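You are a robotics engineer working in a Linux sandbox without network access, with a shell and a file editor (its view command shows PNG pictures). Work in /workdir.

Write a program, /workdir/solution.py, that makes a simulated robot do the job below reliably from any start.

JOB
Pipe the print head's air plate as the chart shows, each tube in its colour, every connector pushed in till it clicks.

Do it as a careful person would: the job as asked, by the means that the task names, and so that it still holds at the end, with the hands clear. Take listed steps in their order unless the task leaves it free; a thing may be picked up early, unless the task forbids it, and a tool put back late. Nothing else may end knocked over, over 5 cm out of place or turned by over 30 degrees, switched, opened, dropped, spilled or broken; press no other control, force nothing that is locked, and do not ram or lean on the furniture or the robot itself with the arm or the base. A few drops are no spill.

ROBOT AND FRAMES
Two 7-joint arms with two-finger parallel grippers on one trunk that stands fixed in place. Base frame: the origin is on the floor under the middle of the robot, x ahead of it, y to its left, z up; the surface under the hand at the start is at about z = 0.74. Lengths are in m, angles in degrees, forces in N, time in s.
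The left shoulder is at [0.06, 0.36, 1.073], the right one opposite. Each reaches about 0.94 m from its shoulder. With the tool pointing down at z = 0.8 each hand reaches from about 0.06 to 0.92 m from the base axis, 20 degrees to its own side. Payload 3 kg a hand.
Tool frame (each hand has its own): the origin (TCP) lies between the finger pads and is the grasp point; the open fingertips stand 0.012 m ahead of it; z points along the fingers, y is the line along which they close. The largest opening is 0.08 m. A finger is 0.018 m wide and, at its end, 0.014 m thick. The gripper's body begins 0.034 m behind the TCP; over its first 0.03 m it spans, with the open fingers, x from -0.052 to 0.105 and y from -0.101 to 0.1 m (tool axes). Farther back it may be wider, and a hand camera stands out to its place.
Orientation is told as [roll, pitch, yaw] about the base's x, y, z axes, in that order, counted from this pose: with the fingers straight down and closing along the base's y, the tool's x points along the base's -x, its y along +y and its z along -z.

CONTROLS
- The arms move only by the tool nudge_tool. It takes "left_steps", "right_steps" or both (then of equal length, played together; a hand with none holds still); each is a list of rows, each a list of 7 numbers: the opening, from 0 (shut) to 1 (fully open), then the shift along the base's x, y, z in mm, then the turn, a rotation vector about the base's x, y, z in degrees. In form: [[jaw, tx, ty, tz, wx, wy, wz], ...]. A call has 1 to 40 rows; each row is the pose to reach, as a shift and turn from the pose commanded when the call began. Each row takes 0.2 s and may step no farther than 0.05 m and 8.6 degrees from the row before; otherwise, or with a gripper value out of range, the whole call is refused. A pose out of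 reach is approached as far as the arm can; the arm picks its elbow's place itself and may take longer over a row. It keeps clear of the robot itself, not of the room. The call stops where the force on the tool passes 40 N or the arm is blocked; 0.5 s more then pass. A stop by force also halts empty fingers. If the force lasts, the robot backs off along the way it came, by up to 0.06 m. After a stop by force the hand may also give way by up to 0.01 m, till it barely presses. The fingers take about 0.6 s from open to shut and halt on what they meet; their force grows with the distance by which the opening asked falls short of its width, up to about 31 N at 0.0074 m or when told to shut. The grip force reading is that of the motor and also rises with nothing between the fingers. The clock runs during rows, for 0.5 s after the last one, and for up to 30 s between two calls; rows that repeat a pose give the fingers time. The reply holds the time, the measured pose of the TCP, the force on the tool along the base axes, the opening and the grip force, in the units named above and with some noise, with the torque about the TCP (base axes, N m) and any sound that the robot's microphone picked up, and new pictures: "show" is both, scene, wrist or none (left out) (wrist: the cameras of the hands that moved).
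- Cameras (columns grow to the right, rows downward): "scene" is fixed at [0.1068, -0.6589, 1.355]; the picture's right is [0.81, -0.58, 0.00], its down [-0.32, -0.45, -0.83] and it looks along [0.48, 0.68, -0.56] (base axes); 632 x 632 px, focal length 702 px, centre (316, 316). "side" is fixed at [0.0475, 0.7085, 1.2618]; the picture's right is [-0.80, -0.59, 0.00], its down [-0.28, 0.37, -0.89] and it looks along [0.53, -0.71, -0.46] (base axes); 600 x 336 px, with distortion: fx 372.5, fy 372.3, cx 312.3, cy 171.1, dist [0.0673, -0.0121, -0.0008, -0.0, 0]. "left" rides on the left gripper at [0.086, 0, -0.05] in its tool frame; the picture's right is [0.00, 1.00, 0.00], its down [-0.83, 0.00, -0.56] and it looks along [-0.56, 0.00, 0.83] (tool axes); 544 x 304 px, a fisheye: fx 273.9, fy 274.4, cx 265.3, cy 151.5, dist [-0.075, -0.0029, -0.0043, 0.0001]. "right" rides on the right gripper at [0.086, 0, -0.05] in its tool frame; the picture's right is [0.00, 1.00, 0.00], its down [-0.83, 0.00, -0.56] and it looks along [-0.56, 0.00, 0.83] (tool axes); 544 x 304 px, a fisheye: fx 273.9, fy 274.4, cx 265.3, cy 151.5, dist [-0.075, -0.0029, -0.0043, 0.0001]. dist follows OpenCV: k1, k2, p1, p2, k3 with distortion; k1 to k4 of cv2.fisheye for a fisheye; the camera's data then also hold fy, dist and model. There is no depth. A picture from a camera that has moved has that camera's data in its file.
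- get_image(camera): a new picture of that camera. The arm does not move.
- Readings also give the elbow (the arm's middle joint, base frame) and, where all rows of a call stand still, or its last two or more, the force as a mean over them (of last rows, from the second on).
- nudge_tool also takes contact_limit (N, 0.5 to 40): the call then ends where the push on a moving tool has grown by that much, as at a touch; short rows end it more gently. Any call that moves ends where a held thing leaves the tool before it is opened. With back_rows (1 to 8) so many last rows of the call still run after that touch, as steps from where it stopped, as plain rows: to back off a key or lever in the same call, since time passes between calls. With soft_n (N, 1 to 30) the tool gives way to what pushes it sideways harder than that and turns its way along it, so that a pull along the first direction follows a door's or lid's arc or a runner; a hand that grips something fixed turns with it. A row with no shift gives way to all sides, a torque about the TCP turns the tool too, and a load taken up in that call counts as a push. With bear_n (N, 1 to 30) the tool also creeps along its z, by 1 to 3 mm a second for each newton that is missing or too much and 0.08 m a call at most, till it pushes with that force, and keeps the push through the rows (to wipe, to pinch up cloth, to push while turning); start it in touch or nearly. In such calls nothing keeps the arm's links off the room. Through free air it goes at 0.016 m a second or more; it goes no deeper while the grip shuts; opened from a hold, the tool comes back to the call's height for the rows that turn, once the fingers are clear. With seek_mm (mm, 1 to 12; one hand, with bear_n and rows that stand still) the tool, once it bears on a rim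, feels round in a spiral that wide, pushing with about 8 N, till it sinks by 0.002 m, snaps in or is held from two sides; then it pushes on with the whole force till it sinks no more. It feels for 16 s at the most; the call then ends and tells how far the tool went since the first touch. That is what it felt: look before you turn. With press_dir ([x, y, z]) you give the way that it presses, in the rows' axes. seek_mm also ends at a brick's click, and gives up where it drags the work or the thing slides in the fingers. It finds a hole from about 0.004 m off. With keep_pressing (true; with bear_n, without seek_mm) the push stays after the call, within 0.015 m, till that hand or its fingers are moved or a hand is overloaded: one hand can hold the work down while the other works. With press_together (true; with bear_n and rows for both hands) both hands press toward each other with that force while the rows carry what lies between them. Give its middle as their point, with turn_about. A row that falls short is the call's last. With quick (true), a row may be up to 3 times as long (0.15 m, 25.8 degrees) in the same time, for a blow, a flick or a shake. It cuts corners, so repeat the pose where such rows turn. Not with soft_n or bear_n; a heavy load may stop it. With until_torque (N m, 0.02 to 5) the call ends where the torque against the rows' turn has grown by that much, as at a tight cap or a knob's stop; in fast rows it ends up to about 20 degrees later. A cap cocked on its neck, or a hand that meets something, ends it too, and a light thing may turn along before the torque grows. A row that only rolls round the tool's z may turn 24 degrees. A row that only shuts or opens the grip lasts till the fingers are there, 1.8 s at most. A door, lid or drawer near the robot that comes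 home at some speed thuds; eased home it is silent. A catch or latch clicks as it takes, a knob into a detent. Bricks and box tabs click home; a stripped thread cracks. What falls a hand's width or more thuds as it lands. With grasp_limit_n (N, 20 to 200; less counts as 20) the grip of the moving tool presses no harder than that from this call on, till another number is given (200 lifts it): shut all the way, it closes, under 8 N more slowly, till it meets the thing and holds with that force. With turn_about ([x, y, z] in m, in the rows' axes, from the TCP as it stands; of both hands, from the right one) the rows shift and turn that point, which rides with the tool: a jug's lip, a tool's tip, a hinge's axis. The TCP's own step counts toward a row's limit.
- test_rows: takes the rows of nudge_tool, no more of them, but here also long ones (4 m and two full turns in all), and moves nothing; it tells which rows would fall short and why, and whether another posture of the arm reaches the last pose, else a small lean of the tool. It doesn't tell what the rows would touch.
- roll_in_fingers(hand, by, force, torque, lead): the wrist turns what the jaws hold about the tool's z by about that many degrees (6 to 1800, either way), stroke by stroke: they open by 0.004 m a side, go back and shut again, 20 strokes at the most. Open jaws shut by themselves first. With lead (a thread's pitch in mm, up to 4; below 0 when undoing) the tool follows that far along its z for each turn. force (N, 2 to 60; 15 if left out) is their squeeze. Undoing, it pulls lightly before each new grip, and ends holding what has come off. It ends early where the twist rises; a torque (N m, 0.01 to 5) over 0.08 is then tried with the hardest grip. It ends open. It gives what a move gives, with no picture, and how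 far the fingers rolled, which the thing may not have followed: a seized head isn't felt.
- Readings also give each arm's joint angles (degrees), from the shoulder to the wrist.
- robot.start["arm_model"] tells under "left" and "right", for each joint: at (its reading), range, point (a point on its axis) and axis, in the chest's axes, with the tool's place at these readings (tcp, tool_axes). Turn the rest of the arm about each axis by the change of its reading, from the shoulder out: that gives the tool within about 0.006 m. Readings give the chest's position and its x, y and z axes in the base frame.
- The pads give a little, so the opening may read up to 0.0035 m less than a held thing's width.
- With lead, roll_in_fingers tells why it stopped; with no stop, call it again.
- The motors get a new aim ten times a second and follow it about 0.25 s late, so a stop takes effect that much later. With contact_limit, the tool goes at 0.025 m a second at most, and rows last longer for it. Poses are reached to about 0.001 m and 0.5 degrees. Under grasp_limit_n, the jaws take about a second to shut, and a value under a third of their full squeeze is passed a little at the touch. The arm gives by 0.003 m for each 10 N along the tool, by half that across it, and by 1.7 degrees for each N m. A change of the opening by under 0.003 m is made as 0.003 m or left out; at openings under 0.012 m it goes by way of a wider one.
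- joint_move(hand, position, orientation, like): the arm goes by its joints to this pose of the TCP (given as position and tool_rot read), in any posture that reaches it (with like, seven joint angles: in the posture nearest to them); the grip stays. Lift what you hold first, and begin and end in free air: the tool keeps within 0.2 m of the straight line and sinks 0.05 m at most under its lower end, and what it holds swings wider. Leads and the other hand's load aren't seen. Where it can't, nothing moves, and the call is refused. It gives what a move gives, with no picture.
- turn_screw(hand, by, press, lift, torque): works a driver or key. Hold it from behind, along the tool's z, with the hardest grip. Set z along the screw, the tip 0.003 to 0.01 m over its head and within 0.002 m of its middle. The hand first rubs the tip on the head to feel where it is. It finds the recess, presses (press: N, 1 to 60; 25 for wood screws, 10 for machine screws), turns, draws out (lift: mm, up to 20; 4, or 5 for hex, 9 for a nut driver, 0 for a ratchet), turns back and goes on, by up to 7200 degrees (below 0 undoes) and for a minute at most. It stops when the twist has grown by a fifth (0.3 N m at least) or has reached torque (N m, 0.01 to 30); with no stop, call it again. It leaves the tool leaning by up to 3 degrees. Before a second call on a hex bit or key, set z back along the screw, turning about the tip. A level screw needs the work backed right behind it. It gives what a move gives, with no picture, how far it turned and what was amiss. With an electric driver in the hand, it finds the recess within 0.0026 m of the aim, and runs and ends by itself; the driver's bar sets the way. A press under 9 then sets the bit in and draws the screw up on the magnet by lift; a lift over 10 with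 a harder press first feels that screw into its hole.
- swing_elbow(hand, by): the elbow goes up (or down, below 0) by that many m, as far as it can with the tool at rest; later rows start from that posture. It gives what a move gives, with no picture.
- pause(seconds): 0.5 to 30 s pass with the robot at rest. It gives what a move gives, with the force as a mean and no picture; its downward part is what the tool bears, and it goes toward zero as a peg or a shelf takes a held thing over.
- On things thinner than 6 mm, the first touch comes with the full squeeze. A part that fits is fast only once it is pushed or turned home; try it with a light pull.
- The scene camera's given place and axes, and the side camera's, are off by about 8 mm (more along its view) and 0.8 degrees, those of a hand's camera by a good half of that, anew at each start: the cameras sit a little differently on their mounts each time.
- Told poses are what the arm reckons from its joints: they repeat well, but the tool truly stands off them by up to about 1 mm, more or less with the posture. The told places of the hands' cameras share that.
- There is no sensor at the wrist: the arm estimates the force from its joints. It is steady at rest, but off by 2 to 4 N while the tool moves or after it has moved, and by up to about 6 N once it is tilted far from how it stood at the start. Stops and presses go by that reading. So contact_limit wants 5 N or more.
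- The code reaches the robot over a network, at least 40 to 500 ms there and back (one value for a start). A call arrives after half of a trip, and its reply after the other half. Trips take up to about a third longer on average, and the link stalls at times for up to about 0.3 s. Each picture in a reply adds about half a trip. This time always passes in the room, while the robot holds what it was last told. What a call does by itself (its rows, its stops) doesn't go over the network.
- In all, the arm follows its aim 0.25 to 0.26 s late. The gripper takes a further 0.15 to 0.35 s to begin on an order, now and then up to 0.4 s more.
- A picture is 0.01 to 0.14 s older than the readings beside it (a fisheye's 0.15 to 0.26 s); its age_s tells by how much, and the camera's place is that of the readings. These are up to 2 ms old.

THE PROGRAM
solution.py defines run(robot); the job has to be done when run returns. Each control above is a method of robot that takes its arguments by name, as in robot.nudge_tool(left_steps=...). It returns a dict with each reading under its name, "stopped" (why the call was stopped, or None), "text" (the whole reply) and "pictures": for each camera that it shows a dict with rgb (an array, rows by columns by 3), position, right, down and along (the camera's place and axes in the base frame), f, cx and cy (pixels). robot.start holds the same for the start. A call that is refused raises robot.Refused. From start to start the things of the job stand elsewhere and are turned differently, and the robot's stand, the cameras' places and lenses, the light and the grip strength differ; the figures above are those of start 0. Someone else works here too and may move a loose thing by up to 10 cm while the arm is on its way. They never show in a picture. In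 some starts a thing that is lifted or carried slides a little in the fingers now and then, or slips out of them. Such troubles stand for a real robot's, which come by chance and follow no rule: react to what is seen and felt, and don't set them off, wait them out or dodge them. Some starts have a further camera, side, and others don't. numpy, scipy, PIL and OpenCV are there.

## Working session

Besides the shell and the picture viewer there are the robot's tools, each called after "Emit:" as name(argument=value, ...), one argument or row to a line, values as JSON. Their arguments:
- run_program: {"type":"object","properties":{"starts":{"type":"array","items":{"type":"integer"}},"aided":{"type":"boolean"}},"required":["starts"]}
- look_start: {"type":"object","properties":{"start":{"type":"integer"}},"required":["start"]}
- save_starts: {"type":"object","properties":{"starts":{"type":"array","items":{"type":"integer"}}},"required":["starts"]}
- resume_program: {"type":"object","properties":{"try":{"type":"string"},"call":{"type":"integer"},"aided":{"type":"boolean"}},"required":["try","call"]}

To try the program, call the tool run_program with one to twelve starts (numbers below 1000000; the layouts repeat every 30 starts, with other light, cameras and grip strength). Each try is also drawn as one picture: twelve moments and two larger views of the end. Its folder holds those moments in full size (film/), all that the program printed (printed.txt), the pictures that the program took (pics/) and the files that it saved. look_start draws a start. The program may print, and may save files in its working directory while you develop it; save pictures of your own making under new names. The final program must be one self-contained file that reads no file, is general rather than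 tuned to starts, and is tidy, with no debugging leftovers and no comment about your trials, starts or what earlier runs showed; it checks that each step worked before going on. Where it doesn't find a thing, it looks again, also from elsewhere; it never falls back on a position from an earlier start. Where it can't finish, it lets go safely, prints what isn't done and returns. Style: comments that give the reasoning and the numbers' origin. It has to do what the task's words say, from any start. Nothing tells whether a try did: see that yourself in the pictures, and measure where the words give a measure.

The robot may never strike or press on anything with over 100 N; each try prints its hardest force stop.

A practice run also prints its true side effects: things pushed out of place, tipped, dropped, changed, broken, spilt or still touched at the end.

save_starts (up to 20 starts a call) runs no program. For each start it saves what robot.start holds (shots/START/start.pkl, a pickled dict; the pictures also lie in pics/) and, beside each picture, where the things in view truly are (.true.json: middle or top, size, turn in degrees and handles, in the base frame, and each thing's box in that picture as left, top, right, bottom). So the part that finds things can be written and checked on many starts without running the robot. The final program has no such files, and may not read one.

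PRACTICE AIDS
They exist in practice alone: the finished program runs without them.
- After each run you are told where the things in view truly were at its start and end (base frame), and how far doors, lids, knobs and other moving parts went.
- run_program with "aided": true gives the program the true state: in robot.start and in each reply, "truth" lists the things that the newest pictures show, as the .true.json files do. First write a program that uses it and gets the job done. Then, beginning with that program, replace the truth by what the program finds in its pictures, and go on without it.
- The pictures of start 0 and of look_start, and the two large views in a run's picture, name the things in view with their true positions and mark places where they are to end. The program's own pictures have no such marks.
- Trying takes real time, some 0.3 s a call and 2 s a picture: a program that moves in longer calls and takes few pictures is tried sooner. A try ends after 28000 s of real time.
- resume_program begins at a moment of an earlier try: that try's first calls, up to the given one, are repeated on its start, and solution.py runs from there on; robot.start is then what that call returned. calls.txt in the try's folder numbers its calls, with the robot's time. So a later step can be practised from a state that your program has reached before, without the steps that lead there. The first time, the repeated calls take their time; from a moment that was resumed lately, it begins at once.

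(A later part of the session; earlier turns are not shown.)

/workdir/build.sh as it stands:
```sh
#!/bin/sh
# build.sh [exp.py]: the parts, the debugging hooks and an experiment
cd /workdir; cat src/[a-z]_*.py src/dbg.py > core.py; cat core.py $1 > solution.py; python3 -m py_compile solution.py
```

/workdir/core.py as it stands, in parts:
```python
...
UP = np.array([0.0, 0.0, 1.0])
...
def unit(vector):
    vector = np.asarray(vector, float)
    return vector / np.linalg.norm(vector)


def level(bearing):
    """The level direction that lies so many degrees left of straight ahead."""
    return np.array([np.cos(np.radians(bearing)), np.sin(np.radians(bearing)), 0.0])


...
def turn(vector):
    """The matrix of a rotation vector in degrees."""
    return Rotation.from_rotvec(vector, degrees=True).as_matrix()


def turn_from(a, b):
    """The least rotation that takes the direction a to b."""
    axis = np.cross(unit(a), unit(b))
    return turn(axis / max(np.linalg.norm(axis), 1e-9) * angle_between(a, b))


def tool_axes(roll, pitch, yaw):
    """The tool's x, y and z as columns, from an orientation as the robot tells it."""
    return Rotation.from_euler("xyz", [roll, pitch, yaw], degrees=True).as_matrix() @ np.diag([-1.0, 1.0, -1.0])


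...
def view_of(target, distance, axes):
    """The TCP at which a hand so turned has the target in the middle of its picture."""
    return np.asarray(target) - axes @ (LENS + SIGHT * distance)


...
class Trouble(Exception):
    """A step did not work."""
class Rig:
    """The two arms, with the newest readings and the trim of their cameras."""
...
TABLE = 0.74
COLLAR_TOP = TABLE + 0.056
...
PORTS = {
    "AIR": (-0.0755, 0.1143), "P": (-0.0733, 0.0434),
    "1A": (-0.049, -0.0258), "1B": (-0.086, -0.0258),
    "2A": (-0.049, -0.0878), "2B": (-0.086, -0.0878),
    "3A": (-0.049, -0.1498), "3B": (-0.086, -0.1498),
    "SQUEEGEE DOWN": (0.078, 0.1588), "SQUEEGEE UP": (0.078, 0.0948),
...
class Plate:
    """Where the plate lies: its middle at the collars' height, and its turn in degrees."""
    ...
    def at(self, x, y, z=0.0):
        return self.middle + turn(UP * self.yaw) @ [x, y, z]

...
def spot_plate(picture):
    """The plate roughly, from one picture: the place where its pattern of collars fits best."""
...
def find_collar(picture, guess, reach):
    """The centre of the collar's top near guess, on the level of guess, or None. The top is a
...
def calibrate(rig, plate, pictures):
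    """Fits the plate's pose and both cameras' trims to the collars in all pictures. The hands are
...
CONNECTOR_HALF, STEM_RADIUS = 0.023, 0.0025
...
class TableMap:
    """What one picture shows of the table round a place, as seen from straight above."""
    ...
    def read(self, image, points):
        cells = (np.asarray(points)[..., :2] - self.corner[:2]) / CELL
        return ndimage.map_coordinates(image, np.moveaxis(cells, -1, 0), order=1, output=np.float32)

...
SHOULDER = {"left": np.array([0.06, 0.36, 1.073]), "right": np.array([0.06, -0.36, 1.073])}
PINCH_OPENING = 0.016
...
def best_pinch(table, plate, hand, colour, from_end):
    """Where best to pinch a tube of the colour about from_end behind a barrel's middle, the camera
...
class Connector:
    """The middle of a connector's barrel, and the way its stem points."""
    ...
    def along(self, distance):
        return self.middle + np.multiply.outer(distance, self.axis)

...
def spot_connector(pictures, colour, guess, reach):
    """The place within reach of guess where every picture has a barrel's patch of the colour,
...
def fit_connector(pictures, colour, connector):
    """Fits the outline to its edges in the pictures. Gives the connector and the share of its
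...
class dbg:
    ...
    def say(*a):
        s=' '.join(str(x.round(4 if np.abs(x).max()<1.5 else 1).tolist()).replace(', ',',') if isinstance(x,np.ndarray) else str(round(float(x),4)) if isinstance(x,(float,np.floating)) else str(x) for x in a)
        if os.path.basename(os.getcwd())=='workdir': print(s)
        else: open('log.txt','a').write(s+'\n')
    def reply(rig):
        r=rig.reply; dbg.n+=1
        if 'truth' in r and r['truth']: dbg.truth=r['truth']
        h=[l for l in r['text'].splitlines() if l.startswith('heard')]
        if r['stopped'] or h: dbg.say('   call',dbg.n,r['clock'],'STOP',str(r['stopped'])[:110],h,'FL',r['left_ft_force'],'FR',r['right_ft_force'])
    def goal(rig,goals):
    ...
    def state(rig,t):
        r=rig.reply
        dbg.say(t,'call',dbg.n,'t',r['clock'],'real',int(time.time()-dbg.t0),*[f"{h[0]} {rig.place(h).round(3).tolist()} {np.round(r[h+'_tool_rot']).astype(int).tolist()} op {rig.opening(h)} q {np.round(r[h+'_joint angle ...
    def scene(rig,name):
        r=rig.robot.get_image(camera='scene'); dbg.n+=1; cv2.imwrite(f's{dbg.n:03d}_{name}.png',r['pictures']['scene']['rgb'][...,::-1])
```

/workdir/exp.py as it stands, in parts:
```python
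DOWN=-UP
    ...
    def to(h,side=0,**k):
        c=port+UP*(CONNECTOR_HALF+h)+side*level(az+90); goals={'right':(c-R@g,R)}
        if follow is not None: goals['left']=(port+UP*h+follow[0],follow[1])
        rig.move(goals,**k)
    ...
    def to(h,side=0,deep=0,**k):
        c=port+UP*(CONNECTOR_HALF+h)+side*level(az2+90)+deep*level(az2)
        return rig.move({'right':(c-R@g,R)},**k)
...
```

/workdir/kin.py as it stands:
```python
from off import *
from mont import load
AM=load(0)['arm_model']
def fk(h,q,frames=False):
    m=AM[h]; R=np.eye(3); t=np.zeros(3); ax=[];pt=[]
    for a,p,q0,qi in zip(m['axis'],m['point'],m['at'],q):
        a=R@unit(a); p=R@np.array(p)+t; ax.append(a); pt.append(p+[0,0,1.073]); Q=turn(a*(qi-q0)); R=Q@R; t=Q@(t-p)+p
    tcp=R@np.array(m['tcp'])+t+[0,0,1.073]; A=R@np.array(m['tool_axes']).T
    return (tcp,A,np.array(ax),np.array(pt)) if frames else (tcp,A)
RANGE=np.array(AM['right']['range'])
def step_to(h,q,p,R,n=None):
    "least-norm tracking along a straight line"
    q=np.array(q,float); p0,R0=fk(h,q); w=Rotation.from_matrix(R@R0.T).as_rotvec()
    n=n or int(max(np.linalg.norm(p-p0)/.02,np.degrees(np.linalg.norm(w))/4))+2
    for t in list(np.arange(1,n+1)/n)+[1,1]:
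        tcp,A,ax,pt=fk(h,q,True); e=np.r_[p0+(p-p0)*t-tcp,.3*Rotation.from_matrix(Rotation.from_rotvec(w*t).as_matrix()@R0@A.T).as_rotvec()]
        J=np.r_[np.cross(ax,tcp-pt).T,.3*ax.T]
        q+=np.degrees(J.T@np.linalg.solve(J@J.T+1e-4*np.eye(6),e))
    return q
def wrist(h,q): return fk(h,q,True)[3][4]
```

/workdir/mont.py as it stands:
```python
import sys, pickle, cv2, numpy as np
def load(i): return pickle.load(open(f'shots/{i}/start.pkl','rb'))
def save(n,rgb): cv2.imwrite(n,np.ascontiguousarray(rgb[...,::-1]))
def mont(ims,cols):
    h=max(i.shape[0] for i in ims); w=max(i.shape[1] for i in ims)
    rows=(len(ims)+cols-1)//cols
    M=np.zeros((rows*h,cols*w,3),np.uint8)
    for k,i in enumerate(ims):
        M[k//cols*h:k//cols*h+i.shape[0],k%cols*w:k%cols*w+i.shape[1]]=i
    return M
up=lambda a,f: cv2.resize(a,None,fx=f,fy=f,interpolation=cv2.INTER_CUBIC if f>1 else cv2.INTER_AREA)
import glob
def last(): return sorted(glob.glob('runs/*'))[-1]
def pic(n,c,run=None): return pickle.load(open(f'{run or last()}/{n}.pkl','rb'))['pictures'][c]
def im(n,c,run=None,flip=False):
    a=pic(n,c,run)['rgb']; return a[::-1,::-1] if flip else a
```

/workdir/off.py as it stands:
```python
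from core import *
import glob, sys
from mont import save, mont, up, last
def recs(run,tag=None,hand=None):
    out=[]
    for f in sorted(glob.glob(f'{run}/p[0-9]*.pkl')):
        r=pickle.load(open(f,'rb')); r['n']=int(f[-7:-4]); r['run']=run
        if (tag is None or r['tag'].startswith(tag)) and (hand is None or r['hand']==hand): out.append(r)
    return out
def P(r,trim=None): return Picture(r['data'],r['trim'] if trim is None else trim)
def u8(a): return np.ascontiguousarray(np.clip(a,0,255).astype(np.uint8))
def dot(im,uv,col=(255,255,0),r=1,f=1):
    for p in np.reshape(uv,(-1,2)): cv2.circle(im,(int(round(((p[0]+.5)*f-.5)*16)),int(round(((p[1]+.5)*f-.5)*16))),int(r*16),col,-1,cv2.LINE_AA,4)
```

```bash
cd /workdir && cat > src/f_steps.py <<'EOF'

# ---------------------------------------------------------------- the job

# The chart, from left to right, so that the right hand always comes from the side that has no
# tubes yet. The far port is first: at the second one the tube then leads away from the hand.
CHART = [
    ("black", "AIR", "P"),
    ("green", "SQUEEGEE DOWN", "1A"), ("orange", "SQUEEGEE UP", "1B"),
    ("green", "FLOOD DOWN", "2A"), ("orange", "FLOOD UP", "2B"),
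    ("orange", "LIFT DOWN", "3B"), ("green", "LIFT UP", "3A"),
]
# The bearing on which the right hand stands off each port. It keeps the camera between the
# collars, the fingers off the neighbouring connector and, at the cylinders, the hand off the chart.
APPROACH = {name: -120 for name in PORTS} | {
    "AIR": -65, "P": -65, "1A": -65, "1B": -105, "2A": -65, "2B": -95, "3A": -85, "3B": -95}

SLANT = 38          # between the fingers and a held connector: room for the tube above, the plate below
HOLD_FROM_END = 0.11                    # where the left hand holds a tube, from a barrel's middle
CLEAR = 1.03        # a height over the arches of the fitted tubes, which rise to 0.98
STATION = np.array([0.45, 0.18, 1.26])  # where the left hand offers the first end; both hands reach it
HANDOVER = np.array([0.46, 0.02, 1.36])
PARK = {"left": ([0.42, 0.38, 1.12], tool_axes(0, 0, 30)), "right": ([0.46, -0.2, 1.12], tool_axes(0, -10, 90))}


def slanted(bearing, slant):
    """A hand that stands off its TCP on a bearing, leaning so many degrees, the camera below."""
    return tool_axes(0, -slant, bearing + 180)


def leaning(yaw, lean):
    """A hand at a yaw that leans to its left, round the tube that it pinches."""
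    return turn(level(yaw) * -lean) @ tool_axes(0, 0, yaw)


ESCORT_YAW = 45
ESCORT_AXES = leaning(ESCORT_YAW, 58)   # towards its own shoulder and away from the right hand


class Piper:
    """The left hand holds a tube so that both connectors hang down; the right hand takes one after
    the other out of the air, upright as they have to go in, and plugs it."""

    def __init__(self, robot):
        self.rig = Rig(robot)
        self.plate = None
        self.seated = {}        # the ports that have clicked, and where each was found

    def holds(self, hand):
        """Shut fingers read 0.0027 on a tube and 0.012 on a barrel."""
        return self.rig.jaw[hand] == 0 and self.rig.opening(hand) > 0.0012

    def park(self, hand):
        rig = self.rig
        rig.go(hand, [*rig.place(hand)[:2], max(rig.place(hand)[2], CLEAR + 0.03)])
        rig.go(hand, *PARK[hand])

    # ------------------------------------------------------------ looking

    def survey(self):
        """Finds the plate and trims both hand cameras on it."""
        rig, down = self.rig, tool_axes(0, 30, 0)
        dbg.tag = "cal"  #DBG
        rig.go("left", *PARK["left"])
        for spot in ((0.53, -0.08), (0.53, 0.05), (0.53, -0.22), (0.65, -0.08)):
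            rig.go("right", view_of([*spot, COLLAR_TOP], 0.37, down), down, hold=2)
            pictures = {"right": [rig.look("right")], "left": []}
            plate = spot_plate(pictures["right"][0])
            if plate is None:
                continue
            # Each view: the spot on the plate, its distance, and the hand's pitch and yaw.
            for hand, views in (
                    ("right", ((-0.02, -0.07, 0.21, 25, -50), (-0.03, 0.08, 0.21, 25, 10),
                               (-0.02, 0.03, 0.23, -5, 55), (-0.03, -0.08, 0.21, 20, 115))),
                    ("left", ((-0.02, 0.05, 0.23, 0, -60), (-0.03, 0.06, 0.22, 20, 0), (-0.03, 0.08, 0.23, 15, 60)))):
                for x, y, distance, pitch, yaw in views:
                    axes = tool_axes(0, pitch, yaw)
                    rig.go(hand, view_of(plate.at(x, y), distance, axes), axes, hold=2)
                    pictures[hand].append(rig.look(hand))
                rig.go(hand, [0.42, SHOULDER[hand][1], 1.12], tool_axes(0, 0, 60))
            self.plate = calibrate(rig, plate, pictures)
            if self.plate is not None:
                pickle.dump((self.plate.middle, self.plate.yaw, rig.trim), open("cal.pkl", "wb"))  #DBG
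                return
        raise Trouble("the plate was not found")

    def locate(self, hand, colour, guess, bearing):
        """A hanging connector near guess, from two pictures taken on a bearing from it."""
        rig, axes = self.rig, slanted(bearing, 25)
        rig.jaw[hand] = 0.8
        dbg.tag = "hang"  #DBG
        for back, reach in ((0.0, 0.04), (0.05, 0.08), (0.0, 0.04)):
            pictures = []
            for side in (0.055, -0.055):
                rig.go(hand, guess.middle + level(bearing) * (0.065 + back) + UP * (0.05 + back / 2)
                       + level(bearing + 90) * side, axes, hold=2)
                pictures.append(rig.look(hand))
            spotted, score = spot_connector(pictures, colour, guess, reach)
            fitted, share = fit_connector(pictures, colour, spotted)
            dbg.say("  locate", colour, "off guess", (fitted.middle - guess.middle) * 1000, "at", fitted.middle, "tilt", np.degrees(fitted.axis[:2]), score, share, dbg.near(fitted.middle))  #DBG
            if score > 0.4 and share > 0.55:
                if back == 0:
                    return fitted
                guess = fitted
        raise Trouble(f"no {colour} connector hangs where it should")

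    # ------------------------------------------------------------ fetching a tube

    def pinch(self, hand, colour):
        """Picks a tube of the colour off that hand's side of the table, if there is one."""
        rig, side = self.rig, 1 if hand == "left" else -1
        from_end = HOLD_FROM_END if hand == "left" else 0.05
        middle = np.r_[self.plate.at(0, 0.32 * side)[:2], TABLE]
        axes = tool_axes(0, 25, 90)
        rig.jaw[hand] = 1.0
        dbg.tag = "table"  #DBG
        rig.go(hand, view_of(middle + [0, 0.04, 0], 0.4, axes), axes, hold=2)
        choice = best_pinch(TableMap(rig.look(hand), middle, (0.3, 0.19)), self.plate, hand, colour, from_end)
        if choice is None:
            return False
        cost, point, yaw, course = choice
        dbg.say("  pinch", hand, cost, point, yaw)  #DBG
        axes = tool_axes(0, 0, yaw)
        rig.jaw[hand] = PINCH_OPENING / 0.08
        rig.go(hand, [*point[:2], CLEAR], axes)
        rig.go(hand, [*point[:2], TABLE + 0.07], axes, hold=2)
        dbg.tag = "over"; rig.look(hand)  #DBG
        rig.go(hand, [*point[:2], TABLE + 0.017], axes, stride=0.015)
        # The fingertips, 0.012 ahead of the TCP, have to touch the table to get round a 4 mm tube.
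        rig.go(hand, [*point[:2], TABLE + 0.009], axes, stride=0.001, contact_limit=6)
        rig.set_jaw(hand, 0)
        dbg.state(rig, "  pinched")  #DBG
        rig.go(hand, [*point[:2], 1.15], axes, stride=0.025)
        if not self.holds(hand):
            raise Trouble("the tube was not picked up")
        return True

    def hand_over(self, colour):
        """The right hand holds a tube by one end; the left one takes it near the other."""
        rig, bearing = self.rig, 105
        rig.go("right", [*rig.place("right")[:2], HANDOVER[2] - 0.03], stride=0.025)
        rig.go("right", HANDOVER, slanted(-90, 20), stride=0.025)
        hanging = Connector(HANDOVER + [0, -0.03, -0.31], -UP)
        rig.go("left", hanging.middle + level(bearing) * 0.16 + UP * 0.08, slanted(bearing, 25))
        hanging = self.locate("left", colour, hanging, bearing)
        # Nearly level, so that the tube crosses the pads as after a pinch from the table.
        axes = slanted(bearing, 78)
        point = hanging.middle + UP * HOLD_FROM_END - axes[:, 2] * 0.002
        rig.jaw["left"] = 0.5
        rig.go("left", point - axes[:, 2] * 0.06, axes)
        rig.go("left", point, axes, stride=0.015, hold=2)
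        dbg.tag = "tube"; rig.look("left")  #DBG
        rig.set_jaw("left", 0)
        dbg.state(rig, "  handed")  #DBG
        if not self.holds("left"):
            raise Trouble("the left hand missed the tube")
        # The other end is let go well ahead of the left hand, or it would fall across it.
        rig.go("right", point + level(-85) * 0.13 + UP * 0.13, slanted(-90, 35), stride=0.025)
        rig.go("right", point + level(-85) * 0.15 + UP * 0.02, stride=0.025)
        rig.set_jaw("right", 0.06)
        rig.go("right", rig.place("right") + [0, -0.07, 0.05])
        rig.go("left", point + [0, 0.08, 0.08], tool_axes(0, 0, bearing - 180), stride=0.025)

    # ------------------------------------------------------------ plugging

    def take(self, colour, guess, bearing):
        """The right hand takes a connector that hangs from the left one. Gives it as it hung and as
        it lies in the tool's frame."""
        rig = self.rig
        hanging = self.locate("right", colour, guess, bearing)
        # The box on the gripper's back, 34 mm wide, would push the tube away. The hand comes rolled
        # and off centre, so that the tube passes beside the box; shutting lines the barrel up.
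        aside = level(bearing + 90)
        way = -np.sign((rig.place("left") - hanging.middle) @ aside)
        axes = turn_from(-UP, hanging.axis) @ turn(level(bearing) * 15 * way) @ slanted(bearing, SLANT)
        place = hanging.along(-0.004) + level(bearing) * 0.003 + aside * 0.007 * way
        rig.jaw["right"] = 0.6
        rig.go("right", place + level(bearing) * 0.05, axes)
        rig.go("right", place, axes, stride=0.01, hold=3)
        dbg.tag = "pre"; rig.look("right")  #DBG
        rig.set_jaw("right", 0)
        if not 0.009 < rig.opening("right") < 0.014:
            raise Trouble("the connector was missed")
        # The fingers centre it, and the tube's slide along the box draws it 1 mm outwards.
        middle = hanging.middle - level(bearing) * 0.001 - rig.place("right")
        held = Connector(middle @ rig.axes("right") * [1, 0, 1], hanging.axis @ rig.axes("right") * [1, 0, 1])
        dbg.tag = "held"; rig.look("right"); dbg.held(rig, held)  #DBG
        return hanging, held

    def plug(self, name, held, escort=None):
        """Plugs the held connector into a port. The left hand keeps the offset escort from the stem."""
        rig, bearing, port = self.rig, APPROACH[name], self.plate.port(name)
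        axes = slanted(bearing, np.degrees(np.arctan2(held.axis[0], held.axis[2])))

        def stem_to(tip, **options):
            goals = {"right": (tip - axes @ held.along(CONNECTOR_HALF), axes)}
            if escort is not None:
                goals["left"] = tip + escort, ESCORT_AXES
            return rig.move(goals, **options)

        # The second end stays on a leash of 0.33 m, so it goes no higher than it has to.
        stem_to(port + UP * (0.2 if escort is not None else 0.13), stride=0.025)
        dbg.tag = "port"  #DBG
        rays = []
        for side in (0.035, -0.035):
            stem_to(port + UP * 0.075 + level(bearing + 90) * side, stride=0.025, hold=2)
            picture = rig.look("right")
            collar = find_collar(picture, port, 0.006)
            if collar is not None:
                rays.append((picture.eye, unit(collar - picture.eye)))
        if rays:
            dbg.say("  port", name, len(rays), (meeting_point(rays, port) - port) * 1000)  #DBG
            port = meeting_point(rays, port)
        if not self.holds("right"):
            raise Trouble("the connector slipped out")
        stem_to(port + UP * 0.075)
        stem_to(port + UP * 0.015, stride=0.015)
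        stem_to(port + UP * 0.002, stride=0.004, contact_limit=8, hold=2)
        dbg.tag = "hover"; rig.look("right"); dbg.held(rig, held, port); dbg.state(rig, "  hover")  #DBG
        rig.heard = ""
        if escort is not None:
            rig.go("left", port - UP * 0.01 + escort)
        rig.go("right", hold=4, bear_n=22, seek_mm=4, press_dir=[0, 0, -1])
        dbg.held(rig, held, port)  #DBG
        for _ in range(3):
            tip = rig.place("right") + rig.axes("right") @ held.along(CONNECTOR_HALF)
            if "snap" in rig.heard or tip[2] > port[2] - 0.002:
                break
            # The arm gives 3 mm for each 10 N, so the aim lies that much below the seat.
            rig.go("right", rig.place("right") - UP * (tip[2] - port[2] + 0.019), stride=0.0015, contact_limit=30, hold=2)
            dbg.held(rig, held, port)  #DBG
        dbg.tag = "in"; rig.look("right")  #DBG
        if "snap" not in rig.heard:
            raise Trouble(f"{name} did not click")
        self.seated[name] = port
        rig.set_jaw("right", 0.022)
        rig.go("right", rig.place("right") + level(bearing) * 0.03 + UP * 0.015, stride=0.005, contact_limit=8)
        rig.go("right", rig.place("right") + level(bearing) * 0.04 + UP * 0.1, stride=0.02)

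    def pipe(self, colour, first, second):
        rig = self.rig
        if not self.pinch("left", colour):
            self.park("left")
            if not self.pinch("right", colour):
                raise Trouble(f"no {colour} tube was found")
            self.hand_over(colour)
        rig.go("left", [*rig.place("left")[:2], STATION[2]], stride=0.025)
        rig.move({"left": (STATION, leaning(30, 20)), "right": (STATION + [0.03, -0.22, -0.17], slanted(-80, 25))},
                 stride=0.025)
        rig.wait(1.5)       # the swing dies down in about 2 s
        hanging, held = self.take(colour, Connector(STATION + level(30) * 0.035 - UP * 0.24, -UP), -80)
        drop = rig.place("left")[2] - hanging.middle[2]
        # As the tube hung, with some slack, and nearer to the left shoulder where the reach asks for it.
        port = self.plate.port(first)
        short = max(np.linalg.norm((port - SHOULDER["left"])[:2]) - 0.885, 0)
        escort = level(ESCORT_YAW) * -0.03 + level(ESCORT_YAW + 90) * short + UP * (drop + CONNECTOR_HALF - 0.012)
        self.plug(first, held, escort)
        dbg.scene(rig, "first")  #DBG
        outwards = level(ESCORT_YAW + 180)
        guess = Connector(rig.place("left") + outwards * 0.048 - UP * (0.328 - drop), outwards * 0.25 - UP)
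        hanging, held = self.take(colour, guess, -65)
        dbg.state(rig, "  took second")  #DBG
        rig.set_jaw("left", 0.03)
        rig.go("left", rig.place("left") - ESCORT_AXES[:, 2] * 0.1, stride=0.02)
        self.park("left")
        self.plug(second, held)
        self.park("right")
        dbg.tag = "done"; rig.look("right"); dbg.scene(rig, "done")  #DBG


def run(robot):
    piper = Piper(robot)
    piper.survey()
    for colour, first, second in CHART:
        dbg.state(piper.rig, f"== {first}")  #DBG
        piper.pipe(colour, first, second)
EOF
cat >> src/c_plate.py <<'EOF'


def meeting_point(rays, guess):
    """The point nearest to the rays, each (origin, direction), leaning to guess where they leave it open."""
    weight, total = 0.05 * np.eye(3), 0.05 * guess
    for origin, direction in rays:
        off_ray = np.eye(3) - np.outer(direction, direction)
        weight, total = weight + off_ray, total + off_ray @ origin
    return np.linalg.solve(weight, total)
EOF
cat >> src/dbg.py <<'EOF'
    def near(p):
        ts=[t for t in dbg.truth if 'connector' in t['name']]
        if not ts: return ''
        t=min(ts,key=lambda t:np.linalg.norm(np.array(t['centre'])-p)); d=np.array(t['centre'])-p
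        return f"true {(d*1000).round(1).tolist()} tilt {t['tilt']}" if np.linalg.norm(d)<.03 else ''
    def held(rig,held,port=None):
        p,R=rig.place('right'),rig.axes('right')
        dbg.say('   held' if port is None else '   tip',(held.middle if port is None else p+R@held.along(CONNECTOR_HALF)-port)*1000,dbg.near(p+R@held.middle),'op',rig.opening('right'),rig.heard if port is not None else '')
EOF
sed -i "s/str(r\['stopped'\])\[:110\],h,'FL',r\['left_ft_force'\],'FR',r\['right_ft_force'\]/str(r['stopped'])[11:80],h/" src/dbg.py
cat > dry.py <<'EOF'
from kin import *
import core
def hand_spheres(op):
    S=[]
    for s in (1,-1):
        S+=[(0,s*(op/2+8),4,10),(0,s*(op/2+12),-10,11),(0,s*(op/2+18),-26,13)]
    S+=[(0,y,z,23) for y in range(-78,79,13) for z in (-60,-78)]
    S+=[(-40,y,z,13) for y in(-5,5) for z in (-50,-60,-70)]+[(98,0,-64,20)]+[(x,0,-98+(x-35)*.5,7) for x in (40,55,70,85)]
    S+=[(0,0,z,45) for z in range(-135,-251,-19)]+[(-48,-48,-128,22),(-35,-35,-130,24)]
    return np.array(S,float)/1000
def arm_spheres(h,q,op):
    tcp,A,ax,pt=fk(h,q,True); S=hand_spheres(op*1000); out=[np.c_[tcp+S[:,:3]@A.T,S[:,3]]]
    w=pt[4]; out.append([[*(w+ax[5]*t),.058] for t in(-.035,0,.035)]); out.append([[*(w-ax[4]*t*np.sign(ax[4]@(w-pt[3]))),.06] for t in np.arange(.05,.39,.05)])
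    return np.concatenate(out)
def gap(a,b):
    D=np.linalg.norm(a[:,None,:3]-b[None,:,:3],axis=-1)-a[:,None,3]-b[None,:,3]; i,j=np.unravel_index(D.argmin(),D.shape); return D.min(),i,j
class DryRig:
    def __init__(s,start):
        s.q={h:np.array(start[h+'_joint angles'],float) for h in('left','right')}; s.jaw={'left':1,'right':1}; s.op={'left':.08,'right':.08}; s.heard=''; s.log=[]; s.trim={}; s.reply={}; s.n=0
    def place(s,h): return fk(h,s.q[h])[0]
    def axes(s,h): return fk(h,s.q[h])[1]
    def opening(s,h): return s.op[h]
    def move(s,goals,hold=0,stride=0,swing=0,**k):
        if 'seek_mm' in k: s.heard+='snap'
        P0={h:fk(h,s.q[h]) for h in goals}; G={h:(P0[h][0] if p is None else np.array(p,float),P0[h][1] if R is None else R) for h,(p,R) in goals.items()}
        W={h:Rotation.from_matrix(G[h][1]@P0[h][1].T).as_rotvec() for h in G}
        n=int(max(max(np.linalg.norm(G[h][0]-P0[h][0])/.03,np.degrees(np.linalg.norm(W[h]))/6) for h in G))+1
        f=sys._getframe(1)
        while f.f_code.co_name in('go','set_jaw','stem_to','park','<listcomp>'): f=f.f_back
        where=f'{f.f_code.co_name}:{f.f_lineno}'
        for h in G:
            if s.jaw[h]>0: s.op[h]=s.jaw[h]*.08
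        for t in np.arange(1,n+1)/n:
            for h in G: s.q[h]=step_to(h,s.q[h],P0[h][0]+(G[h][0]-P0[h][0])*t,Rotation.from_rotvec(W[h]*t).as_matrix()@P0[h][1],1)
            L,Rr=(arm_spheres(h,s.q[h],s.op[h]) for h in('left','right'))
            s.log.append((where,dbg.tube,gap(L,Rr),{h:s.q[h].copy() for h in G},{h:np.linalg.norm(s.place(h)-G[h][0]) if t==1 else 0 for h in G}))
        return True
    def go(s,hand,place=None,axes=None,**k): return s.move({hand:(place,axes)},**k)
    def set_jaw(s,h,o): s.jaw[h]=o/.08; s.op[h]=o if o else (.012 if sys._getframe(1).f_code.co_name=='take' else .0027)
    def wait(s,t): pass
    def look(s,h): return None
for n in('say','state','scene','held'): setattr(dbg,n,lambda *a:None)
core.TableMap=lambda *a:None; core.find_collar=lambda *a:None
def dry(start,mid):
    p=Piper.__new__(Piper); p.rig=DryRig(start); p.plate=Plate([*mid,COLLAR_TOP],0); p.seated={}; dbg.tube=''
    left=['black','green','orange','green']
    def bp(T,plate,hand,colour,fe):
        if hand=='left':
            if colour not in left: return None
            left.remove(colour)
        return 0,plate.at(0,.33 if hand=='left' else -.27),90,None
    core.best_pinch=bp; core.spot_connector=lambda pics,c,g,r:(g,1); core.fit_connector=lambda pics,c,g:(g,1)
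    p.rig.go('left',*PARK['left']); p.rig.go('right',[.42,-.36,1.12],tool_axes(0,0,60))
    for c,a,b in CHART: dbg.tube=b; p.pipe(c,a,b)
    return p.rig.log
if __name__=='__main__':
  for mid in ((.47,.035),(.63,.035),(.47,-.17),(.63,-.17)):
    log=dry(load(0),mid); print('== plate',mid); bad={}
    for where,tube,(g,i,j),q,e in log:
        if g<.015: bad.setdefault((where,'gap'),[]).append((round(g*1000),tube,int(i),int(j)))
        for h in q:
            m=np.minimum(q[h]-RANGE[:,0],RANGE[:,1]-q[h])
            if m.min()<8: bad.setdefault((where,f'{h} q{m.argmin()+1}'),[]).append((round(m.min()),tube))
            if e[h]>.002: bad.setdefault((where,f'{h} reach'),[]).append((-round(e[h]*1000),tube))
    for k,v in bad.items(): print(' ',*k,min(v),sorted({x[1] for x in v}))
EOF
./build.sh; time python3 dry.py 2>&1 | head -80
```

```text
== plate (0.47, 0.035)
  plug:751 gap (-49, '3A', 38, 55) ['2B', '3A', '3B', 'P']
  plug:751 left q4 (3, 'P') ['P']
  plug:761 gap (-50, '3A', 38, 55) ['2B', '3A', '3B', 'P']
  plug:761 left q4 (5, 'P') ['P']
  plug:762 gap (-61, '3A', 38, 55) ['2B', '3A', '3B', 'P']
  plug:763 gap (-61, '3B', 38, 55) ['2B', '3A', '3B', 'P']
  plug:767 gap (-72, '3B', 38, 55) ['2B', '3A', '3B', 'P']
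  plug:768 gap (-72, '3B', 38, 55) ['2B', '3A', '3B', 'P']
  plug:782 gap (-68, '3B', 38, 55) ['1A', '2B', '3A', '3B', 'P']
  take:724 gap (4, '1A', 0, 33) ['1A', '1B', '2A', '2B', '3A', '3B', 'P']
  pipe:809 left q4 (-4, 'P') ['P']
  pipe:810 left q4 (-2, 'P') ['P']
  pipe:810 left q6 (-62, 'P') ['2B', 'P']
  pinch:662 left q6 (-60, '1A') ['1A', '3B']
  pinch:670 left q6 (-42, '1A') ['1A']
  pinch:671 left q6 (-39, '1A') ['1A']
  pinch:673 left q6 (-18, '1A') ['1A']
  pinch:675 left q6 (-16, '1A') ['1A']
  pinch:678 left q6 (-55, '1A') ['1A']
  pipe:792 left q6 (-83, '3B') ['1A', '3B']
  pipe:793 left q6 (-82, '3B') ['1A', '3B']
  plug:747 left q6 (-51, '1A') ['1A', '3B']
  plug:751 left q6 (-9, '1A') ['1A']
  plug:783 gap (-55, '2B', 38, 54) ['1A', '1B', '2B', '3A', '3B']
  pinch:673 right q3 (-15, '3A') ['2B', '3A', '3B']
  pinch:675 right q3 (-15, '3A') ['2B', '3A', '3B']
  plug:747 gap (1, '3A', 38, 54) ['2B', '3A', '3B']
  locate:640 gap (-22, '3B', 52, 0) ['2B', '3A', '3B']
  pipe:812 right q4 (6, '3B') ['2B', '3B']
  pipe:812 right q3 (-28, '3A') ['2B', '3A', '3B']
  pipe:788 left q6 (-58, '3B') ['3B']
  pinch:662 right q3 (-23, '3A') ['3A', '3B']
  pinch:670 right q3 (-21, '3A') ['3A', '3B']
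  pinch:671 right q3 (-14, '3A') ['3A', '3B']
  pinch:678 right q3 (-15, '3A') ['3A', '3B']
  hand_over:686 right q3 (-14, '3A') ['3A', '3B']
  hand_over:687 right q3 (-24, '3A') ['3A', '3B']
  hand_over:689 left q6 (-57, '3B') ['3B']
  locate:640 left q6 (-49, '3B') ['3B']
  hand_over:695 gap (4, '3A', 54, 0) ['3A', '3B']
  hand_over:695 left q6 (-44, '3B') ['3B']
  hand_over:696 left q6 (-7, '3B') ['3B']
  hand_over:703 right q3 (-22, '3A') ['3A', '3B']
  hand_over:704 right q3 (-10, '3A') ['3A', '3B']
  hand_over:707 left q6 (-80, '3B') ['3B']
  pipe:793 right q3 (-18, '3A') ['3A', '3B']
  locate:640 right q3 (-26, '3A') ['3A', '3B']
  take:723 right q3 (-31, '3A') ['3A', '3B']
  take:724 right q3 (-31, '3A') ['3A', '3B']
  plug:747 right q3 (-30, '3A') ['3A', '3B']
  plug:751 right q3 (-23, '3A') ['3A', '3B']
  plug:751 left q1 (-270, '3A') ['3A', '3B']
  plug:761 right q3 (-22, '3A') ['3A', '3B']
  plug:761 left q1 (-263, '3A') ['3A', '3B']
  plug:762 right q3 (-22, '3A') ['3A', '3B']
  plug:762 left q1 (-279, '3A') ['3A', '3B']
  plug:763 right q3 (-22, '3A') ['3A', '3B']
  plug:763 left q1 (-281, '3A') ['3A', '3B']
  plug:767 left q1 (-282, '3A') ['3A', '3B']
  plug:768 right q3 (-22, '3A') ['3A', '3B']
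  plug:782 right q3 (-21, '3A') ['3A', '3B']
  plug:783 right q3 (-20, '3A') ['3A', '3B']
  pipe:809 left q1 (-317, '3A') ['3A', '3B']
  pipe:810 left q1 (-317, '3A') ['3A', '3B']
  plug:783 right q4 (6, '3B') ['3B']
  pinch:662 left q1 (-118, '3A') ['3A']
  pipe:788 left q1 (-118, '3A') ['3A']
  hand_over:689 left q1 (-152, '3A') ['3A']
  locate:640 left q1 (-168, '3A') ['3A']
  hand_over:695 left q1 (-165, '3A') ['3A']
  hand_over:696 left q1 (-148, '3A') ['3A']
  hand_over:706 right q3 (-7, '3A') ['3A']
  hand_over:707 left q1 (-193, '3A') ['3A']
  pipe:792 left q1 (-197, '3A') ['3A']
  pipe:793 left q1 (-194, '3A') ['3A']
  plug:747 left q1 (-203, '3A') ['3A']
  plug:751 left reach (-4, '3A') ['3A']
== plate (0.63, 0.035)
  plug:751 gap (-21, '3A', 38, 55) ['2B', '3A', '3B', 'P']
real	0m12.628s
user	0m12.356s
sys	0m0.138s
```

```bash
cd /workdir && python3 - <<'EOF'
s=open('src/f_steps.py').read()
s=s.replace('''        rig.go(hand, *PARK[hand])

''','''        rig.go(hand, *PARK[hand])
        rig.settle(hand, POSTURE[hand])

''')
s=s.replace('''

def slanted(''','''POSTURE = {"left": [0, -36, 0, 145, 0, 71, 30], "right": [15, -12, 8, 132, 12, 58, -70]}


def slanted(''',1)
s=s.replace('''ESCORT_YAW = 45
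ESCORT_AXES = leaning(ESCORT_YAW, 58)   # towards its own shoulder and away from the right hand
''','''ESCORT_AXES = leaning(10, 45)
OFFER_YAW = 45
OFFER_AXES = leaning(OFFER_YAW, 58)   # towards its own shoulder and away from the right hand
''')
s=s.replace('''        escort = level(ESCORT_YAW) * -0.03 + level(ESCORT_YAW + 90) * short + UP * (drop + CONNECTOR_HALF - 0.012)
        self.plug(first, held, escort)
''','''        self.plug(first, held, level(135) * 0.07 + UP * drop)
        rig.go("right", port + level(-65) * 0.15 + UP * 0.17, slanted(-65, 25))
        rig.go("left", port + level(OFFER_YAW) * -0.03 + level(OFFER_YAW + 90) * short + UP * (drop + 0.001),
               OFFER_AXES, stride=0.015, swing=5)
        rig.wait(1.5)
''')
s=s.replace("level(ESCORT_YAW + 180)","level(OFFER_YAW + 180)").replace('rig.place("left") - ESCORT_AXES[:, 2]','rig.place("left") - OFFER_AXES[:, 2]')
s=s.replace('''        rig.go("left", *PARK["left"])
        for spot''','''        self.park("left")
        for spot''')
s=s.replace('''    piper.survey()
''','''    piper.survey()
    piper.park("left")
    piper.park("right")
''')
open('src/f_steps.py','w').write(s)
s=open('src/b_rig.py').read()
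s=s.replace('''    def set_jaw(''','''    def settle(self, hand, posture):
        """Brings the elbow back to a known posture, from which it wanders off move by move."""
        if np.abs(np.subtract(self.reply[hand + "_joint angles"], posture)).max() > 8:
            self.take(self.robot.joint_move(hand=hand, position=self.reply[hand + "_position"],
                                            orientation=self.reply[hand + "_tool_rot"], like=posture))

    def set_jaw(''')
open('src/b_rig.py','w').write(s)
s=open('dry.py').read()
s=s.replace("    def wait(s,t)","    def settle(s,h,q): s.q[h]=step_to(h,q,*fk(h,s.q[h]))\n    def wait(s,t)")
s=s[:s.index("def dry(")]+'''
def swivel(h,deg):
    q=step_to(h,[0,-30,0,140,0,70,20 if h=='left' else -80],np.array(PARK[h][0]),PARK[h][1])
    def ang(q):
        pt=fk(h,q,True)[3]; a=unit(pt[4]-pt[0]); e=pt[3]-pt[0]; side=unit(np.cross(UP,a))*(1 if h=='left' else -1); return np.degrees(np.arctan2(e@side,e@np.cross(a,np.cross(UP,a))/np.linalg.norm(np.cross(UP,a))))
    for _ in range(300):
        d=deg-ang(q)
        if abs(d)<.3: break
        tcp,A,ax,pt=fk(h,q,True); n=np.linalg.svd(np.r_[np.cross(ax,tcp-pt).T,ax.T])[2][-1]
        n*=np.sign((ang(q+n*.1)-ang(q))*d); q=step_to(h,q+n*min(abs(d),3),np.array(PARK[h][0]),PARK[h][1],1)
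    return q.round().astype(int).tolist()
def dry(mid,which=range(7)):
    p=Piper.__new__(Piper); p.rig=DryRig({h+'_joint angles':POSTURE[h] for h in POSTURE}); p.plate=Plate([*mid,COLLAR_TOP],0); p.seated={}; dbg.tube=''
    def bp(T,plate,hand,colour,fe):
        if hand=='left' and k>=4: return None
        return 0,plate.at(0,.33 if hand=='left' else -.27),90,None
    core.best_pinch=bp; core.spot_connector=lambda pics,c,g,r:(g,1); core.fit_connector=lambda pics,c,g:(g,1)
    for k in which: dbg.tube=CHART[k][2]; p.pipe(*CHART[k])
    return p.rig.log
CORNERS=((.47,.035),(.63,.035),(.47,-.17),(.63,-.17))
def report(which=range(7),corners=CORNERS,gapmin=.015,qmin=8):
    bad={}
    for ci,mid in enumerate(corners):
      for where,tube,(g,i,j),q,e in dry(mid,which):
        tube=f'{ci}:{tube}'; fn=where.split(':')[0]
        if g<gapmin: bad.setdefault((fn,'gap'),[]).append((round(g*1000),tube,where,int(i),int(j)))
        for h in q:
            m=np.minimum(q[h]-RANGE[:,0],RANGE[:,1]-q[h])
            if m.min()<qmin: bad.setdefault((fn,f'{h} q{m.argmin()+1}'),[]).append((round(m.min()),tube,where))
            if e[h]>.002: bad.setdefault((fn,f'{h} reach'),[]).append((-round(e[h]*1000),tube,where))
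    for k,v in bad.items(): print(' ',*k,min(v),' '.join(sorted({x[1] for x in v})))
if __name__=='__main__':
    for l,r in ((0,0),(25,25),(45,45),(25,55)):
        POSTURE['left'],POSTURE['right']=swivel('left',l),swivel('right',r); print('==',l,r,POSTURE); report((0,1,4,6))
'''
open('dry.py','w').write(s)
EOF
./build.sh; time python3 dry.py 2>&1 | head -80
```

```text
== 0 0 {'left': [-3, -36, 0, 145, 0, 70, 27], 'right': [18, -24, 0, 137, 11, 64, -76]}
  plug left q4 (-27, '3:3A', 'plug:760') 0:P 3:3A
  pipe left q4 (-99, '3:3A', 'pipe:822') 0:P 3:3A
  take gap (4, '0:1A', 'take:733', 0, 33) 0:1A 0:2B 0:3A 0:P 1:2B 1:3A 1:P 2:1A 2:2B 2:3A 2:P 3:1A 3:2B 3:3A 3:P
  pipe left q6 (-59, '0:P', 'pipe:822') 0:2B 0:3A 0:P 2:2B 2:P 3:P
  plug gap (10, '0:2B', 'plug:771', 3, 54) 0:2B 0:3A 2:1A 2:2B 2:3A
  pipe left q5 (-37, '2:2B', 'pipe:822') 0:3A 2:1A 2:2B 2:P 3:P
  pipe right q4 (-90, '1:1A', 'pipe:824') 1:1A 2:2B
  pipe right reach (-38, '1:1A', 'pipe:811') 1:1A
  locate right q4 (-1, '1:1A', 'locate:649') 1:1A 2:P
  locate right reach (-5, '1:1A', 'locate:649') 1:1A
  take right q4 (-10, '1:1A', 'take:733') 1:1A
  take right reach (-50, '1:1A', 'take:733') 1:1A
  plug right q4 (-70, '1:1A', 'plug:760') 1:1A 2:2B
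  pinch left q7 (-20, '2:1A', 'pinch:684') 2:1A 2:P 3:1A 3:P
  pipe left q1 (-16, '2:3A', 'pipe:822') 2:3A
  pipe left q3 (-4, '2:3A', 'pipe:822') 2:3A
  plug left reach (-8, '3:3A', 'plug:756') 3:3A
== 25 25 {'left': [31, -41, -28, 144, -19, 74, 44], 'right': [63, -32, -39, 137, -12, 64, -57]}
  plug left q4 (-27, '3:3A', 'plug:760') 0:P 3:3A
  pipe left q4 (-97, '3:3A', 'pipe:822') 0:1A 0:P 1:P 3:3A
  take gap (-3, '2:3A', 'take:733', 6, 54) 0:1A 0:2B 0:3A 0:P 1:2B 1:3A 1:P 2:1A 2:2B 2:3A 2:P 3:1A 3:2B 3:3A 3:P
  pipe left q6 (-68, '2:P', 'pipe:822') 0:2B 0:3A 1:P 2:1A 2:P 3:P
  plug right q4 (-69, '1:1A', 'plug:760') 0:2B 1:1A 2:2B
  pipe right q4 (-89, '1:1A', 'pipe:824') 0:2B 1:1A 2:2B
  plug gap (7, '3:3A', 'plug:772', 38, 56) 0:3A 2:2B 2:3A 3:3A
  pipe left q5 (-67, '0:3A', 'pipe:822') 0:3A 2:1A
  pipe right reach (-48, '1:1A', 'pipe:811') 1:1A
  locate right reach (-8, '1:1A', 'locate:649') 1:1A
  locate right q4 (-41, '1:1A', 'locate:649') 1:1A 2:P
  take right q4 (-33, '1:1A', 'take:732') 1:1A
  take right reach (-60, '1:1A', 'take:732') 1:1A
  pinch left q7 (0, '2:1A', 'pinch:687') 2:1A 2:P
  pipe left q7 (0, '2:1A', 'pipe:801') 2:1A 2:P
  plug right reach (-22, '2:P', 'plug:792') 2:P
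  pipe gap (8, '2:3A', 'pipe:821', 6, 55) 2:3A 3:3A
  pipe left q1 (-9, '2:3A', 'pipe:822') 2:3A
  pipe left q3 (2, '2:3A', 'pipe:822') 2:3A
  plug left reach (-10, '3:3A', 'plug:756') 3:3A
== 45 45 {'left': [51, -51, -43, 143, -32, 81, 57], 'right': [84, -46, -54, 136, -29, 70, -43]}
  pinch left q7 (-9, '2:1A', 'pinch:687') 0:1A 0:P 1:1A 1:P 2:1A 2:P
  pipe left q7 (-9, '2:1A', 'pipe:801') 0:1A 0:P 2:1A 2:P
  locate right q1 (-37, '1:1A', 'locate:649') 0:1A 0:2B 0:3A 0:P 1:1A 1:2B 1:3A 1:P 2:1A 2:P 3:1A 3:2B 3:3A 3:P
  take right q1 (-41, '1:1A', 'take:732') 0:1A 0:2B 0:3A 0:P 1:1A 1:2B 1:3A 1:P 2:1A 2:P 3:1A 3:2B 3:3A 3:P
  plug right q1 (-50, '0:1A', 'plug:760') 0:1A 0:2B 0:3A 0:P 1:1A 1:2B 1:3A 1:P 2:1A 2:P 3:1A 3:2B 3:3A 3:P
  plug left q4 (-2, '0:P', 'plug:776') 0:P
  pipe left q4 (-97, '3:3A', 'pipe:822') 0:1A 0:P 3:3A
  take gap (-3, '2:3A', 'take:733', 6, 54) 0:1A 0:2B 0:3A 0:P 1:2B 1:3A 1:P 2:1A 2:2B 2:3A 2:P 3:1A 3:2B 3:3A 3:P
  pipe right q1 (-38, '1:1A', 'pipe:811') 0:1A 1:1A 1:2B 1:P 3:1A
  pipe left q6 (-58, '2:P', 'pipe:822') 0:2B 2:1A 2:P
  plug right q4 (-4, '2:2B', 'plug:760') 0:2B 2:2B
  pipe right q4 (5, '0:2B', 'pipe:824') 0:2B 2:2B
  pipe left q1 (-99, '0:3A', 'pipe:822') 0:3A 1:2B 1:3A 1:P 2:1A 2:2B 2:3A 3:1A 3:2B 3:3A 3:P
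  pipe right reach (-30, '1:1A', 'pipe:811') 1:1A
  locate right reach (-7, '1:1A', 'locate:649') 1:1A
  take right reach (-51, '1:1A', 'take:733') 1:1A
  plug left q1 (-66, '3:3A', 'plug:760') 1:3A 2:2B 3:1A 3:2B 3:3A 3:P
  locate right q4 (7, '2:P', 'locate:649') 2:P
  pipe left q3 (-25, '2:2B', 'pipe:822') 2:2B 2:3A 3:P
  pipe gap (8, '2:3A', 'pipe:821', 6, 55) 2:3A
  plug left reach (-9, '3:3A', 'plug:756') 3:3A
== 25 55 {'left': [31, -41, -28, 144, -19, 74, 44], 'right': [91, -53, -58, 135, -37, 75, -37]}
  locate right q1 (-60, '1:1A', 'locate:649') 0:1A 0:2B 0:3A 0:P 1:1A 1:2B 1:3A 1:P 2:1A 2:2B 2:3A 2:P 3:1A 3:2B 3:3A 3:P
  take right q1 (-56, '1:1A', 'take:732') 0:1A 0:2B 0:3A 0:P 1:1A 1:2B 1:3A 1:P 2:1A 2:2B 2:3A 2:P 3:1A 3:2B 3:3A 3:P
  plug right q1 (-45, '0:1A', 'plug:791') 0:1A 0:2B 0:3A 0:P 1:1A 1:2B 1:3A 1:P 2:1A 2:2B 2:3A 2:P 3:1A 3:2B 3:3A 3:P
  plug left q4 (-27, '3:3A', 'plug:760') 0:P 3:3A
  pipe left q4 (-97, '3:3A', 'pipe:822') 0:1A 0:P 1:P 3:3A
  take gap (4, '0:1A', 'take:733', 0, 33) 0:1A 0:2B 0:3A 0:P 1:2B 1:3A 1:P 2:1A 2:2B 2:3A 2:P 3:1A 3:2B 3:3A 3:P
  pipe right q1 (-27, '1:1A', 'pipe:811') 0:1A 1:1A 1:2B
  pipe left q6 (-68, '2:P', 'pipe:822') 0:2B 0:3A 1:P 2:1A 2:P 3:P
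  plug right q4 (-4, '2:2B', 'plug:760') 0:2B 2:2B
  pipe right q4 (5, '2:2B', 'pipe:824') 0:2B 2:2B
  pipe left q5 (-67, '0:3A', 'pipe:822') 0:3A 2:1A
  pipe right reach (-21, '1:1A', 'pipe:811') 1:1A
  locate right reach (-4, '1:1A', 'locate:649') 1:1A
  take right reach (-29, '1:1A', 'take:733') 1:1A
  pinch left q7 (0, '2:1A', 'pinch:687') 2:1A 2:P
  pipe left q7 (0, '2:1A', 'pipe:801') 2:1A 2:P
  pipe left q1 (-9, '2:3A', 'pipe:822') 2:3A
  pipe left q3 (2, '2:3A', 'pipe:822') 2:3A
real	0m28.976s
user	0m28.802s
sys	0m0.066s
```

```bash
cd /workdir && python3 - <<'EOF'
from kin import *
print(AM['left']['range'])
s=open('src/f_steps.py').read()
s=s.replace("turn(level(bearing) * 15 * way)","turn(level(bearing) * -15 * way)")
s=s.replace('''ESCORT_AXES = leaning(10, 45)
OFFER_YAW = 45
OFFER_AXES = leaning(OFFER_YAW, 58)   # towards its own shoulder and away from the right hand
''','''def stretch(hand, place, limit):
    """By how much a place lies beyond limit from the hand's shoulder, seen from above."""
    return max(np.linalg.norm((place - SHOULDER[hand])[:2]) - limit, 0)
''')
a=s.index("        # As the tube hung"); b=s.index('        self.plug(second, held)')
s=s[:a]+'''        port = self.plate.port(first)
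        # The left hand leans towards its shoulder where it has far to reach, else only away from the right one.
        yaw = min(200 * stretch("left", port, 0.75), 35)
        escort = level(135) * (0.05 + stretch("left", port, 0.88)) + UP * drop
        self.plug(first, held, (escort, leaning(yaw, 40 + yaw / 3)))
        # The second end is offered to the right of the last arch, as far round as both arms reach.
        yaw = 45 - min(400 * stretch("right", port, 0.75), 40) - min(300 * (0.55 - min(np.linalg.norm((port - SHOULDER["left"])[:2]), 0.55)), 30)
        bearing, outwards = yaw - 115, level(yaw + 180)
        place = port + outwards * 0.03 + level(yaw + 90) * stretch("left", port, 0.885) + UP * (drop + 0.001)
        guess = Connector(place + outwards * 0.048 - UP * (0.328 - drop), outwards * 0.25 - UP)
        rig.go("right", guess.middle + level(bearing) * 0.12 + UP * 0.03, slanted(bearing, 25))
        rig.go("left", place, leaning(yaw, 55), stride=0.015, swing=5)
        rig.wait(1.5)
        dbg.scene(rig, "first")  #DBG
        hanging, held = self.take(colour, guess, bearing)
        dbg.state(rig, "  took second")  #DBG
        rig.set_jaw("left", 0.03)
        rig.go("left", place - rig.axes("left")[:, 2] * 0.04, stride=0.02)
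        rig.go("left", place + [0.02, 0.17, 0.08], leaning(0, 15))
        self.park("left")
'''+s[b:]
s=s.replace('goals["left"] = tip + escort, ESCORT_AXES','goals["left"] = tip + escort[0], escort[1]').replace('port - UP * 0.01 + escort)','port - UP * 0.005 + escort[0])')
open('src/f_steps.py','w').write(s)
s=open('dry.py').read()
s=s.replace("m=np.minimum(q[h]-RANGE[:,0],RANGE[:,1]-q[h])","RG=np.array(AM[h]['range']); m=np.minimum(q[h]-RG[:,0],RG[:,1]-q[h])")
s=s.replace("((0,0),(25,25),(45,45),(25,55))","((0,0),(15,15),(15,30))").replace("report((0,1,4,6))","report((0,1,2,4,6))")
open('dry.py','w').write(s)
EOF
./build.sh; time python3 dry.py 2>&1 | head -80
```

```text
[[-164.0, 164.0], [-99.0, 99.0], [-164.0, 164.0], [6.0, 174.0], [-164.0, 164.0], [-33.0, 179.0], [-209.0, 119.0]]
== 0 0 {'left': [-3, -36, 0, 145, 0, 70, 27], 'right': [18, -24, 0, 137, 11, 64, -76]}
  plug left q4 (8, '0:P', 'plug:776') 0:P
  pipe left q4 (1, '0:P', 'pipe:824') 0:P
  plug gap (-1, '0:3A', 'plug:772', 3, 54) 0:2B 0:3A 2:1A 2:1B 2:2B 2:3A
  pipe left q6 (-58, '0:3A', 'pipe:825') 0:3A 2:P
  pinch left q7 (-20, '2:1A', 'pinch:684') 2:1A 2:1B 2:P 3:1A 3:1B 3:P
  pipe left q5 (-23, '2:P', 'pipe:818') 2:1B 2:P
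  locate right q4 (3, '2:P', 'locate:649') 2:P
  take right q4 (4, '2:P', 'take:732') 2:P
  plug right q4 (0, '2:1B', 'plug:792') 2:1B 2:2B
  pipe right q4 (0, '2:1B', 'pipe:828') 2:1B 2:2B
== 15 15 {'left': [18, -38, -18, 145, -11, 72, 37], 'right': [48, -27, -26, 138, -3, 63, -65]}
  plug left q4 (5, '0:P', 'plug:776') 0:P
  pipe left q4 (-3, '0:P', 'pipe:824') 0:P
  plug gap (-10, '2:3A', 'plug:771', 38, 56) 0:2B 0:3A 2:1A 2:1B 2:2B 2:3A 3:2B 3:3A
  pipe left q6 (-58, '1:P', 'pipe:825') 1:P 2:P
  pinch left q7 (-1, '2:1A', 'pinch:682') 2:1A 2:1B 2:P
  pipe left q7 (4, '2:1A', 'pipe:801') 2:1A 2:1B 2:P
  pipe left q5 (-40, '2:P', 'pipe:825') 2:P
  locate right q4 (1, '2:P', 'locate:649') 2:P
  take right q4 (2, '2:P', 'take:732') 2:P
  plug right q4 (-2, '2:1B', 'plug:792') 2:1B 2:2B
  pipe right q4 (-2, '2:1B', 'pipe:828') 2:1B 2:2B
== 15 30 {'left': [18, -38, -18, 145, -11, 72, 37], 'right': [70, -35, -44, 137, -17, 66, -54]}
  plug left q4 (5, '0:P', 'plug:776') 0:P
  pipe left q4 (-3, '0:P', 'pipe:824') 0:P
  pipe right q6 (-56, '0:1B', 'pipe:828') 0:1B
  plug right reach (-8, '0:3A', 'plug:760') 0:3A 3:1B
  pipe left q6 (-58, '1:P', 'pipe:825') 1:P 2:P
  pinch left q7 (-1, '2:1A', 'pinch:682') 2:1A 2:1B 2:P
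  pipe left q7 (4, '2:1A', 'pipe:801') 2:1A 2:1B 2:P
  pipe left q5 (-40, '2:P', 'pipe:825') 2:P
  locate right q4 (7, '2:P', 'locate:649') 2:P
  plug right q4 (-4, '2:1B', 'plug:760') 2:1B 2:2B
  pipe right q4 (-3, '2:1B', 'pipe:828') 2:1B 2:2B
  plug gap (-20, '2:3A', 'plug:771', 38, 56) 2:2B 2:3A 3:2B 3:3A
real	0m25.840s
user	0m25.801s
sys	0m0.051s
```

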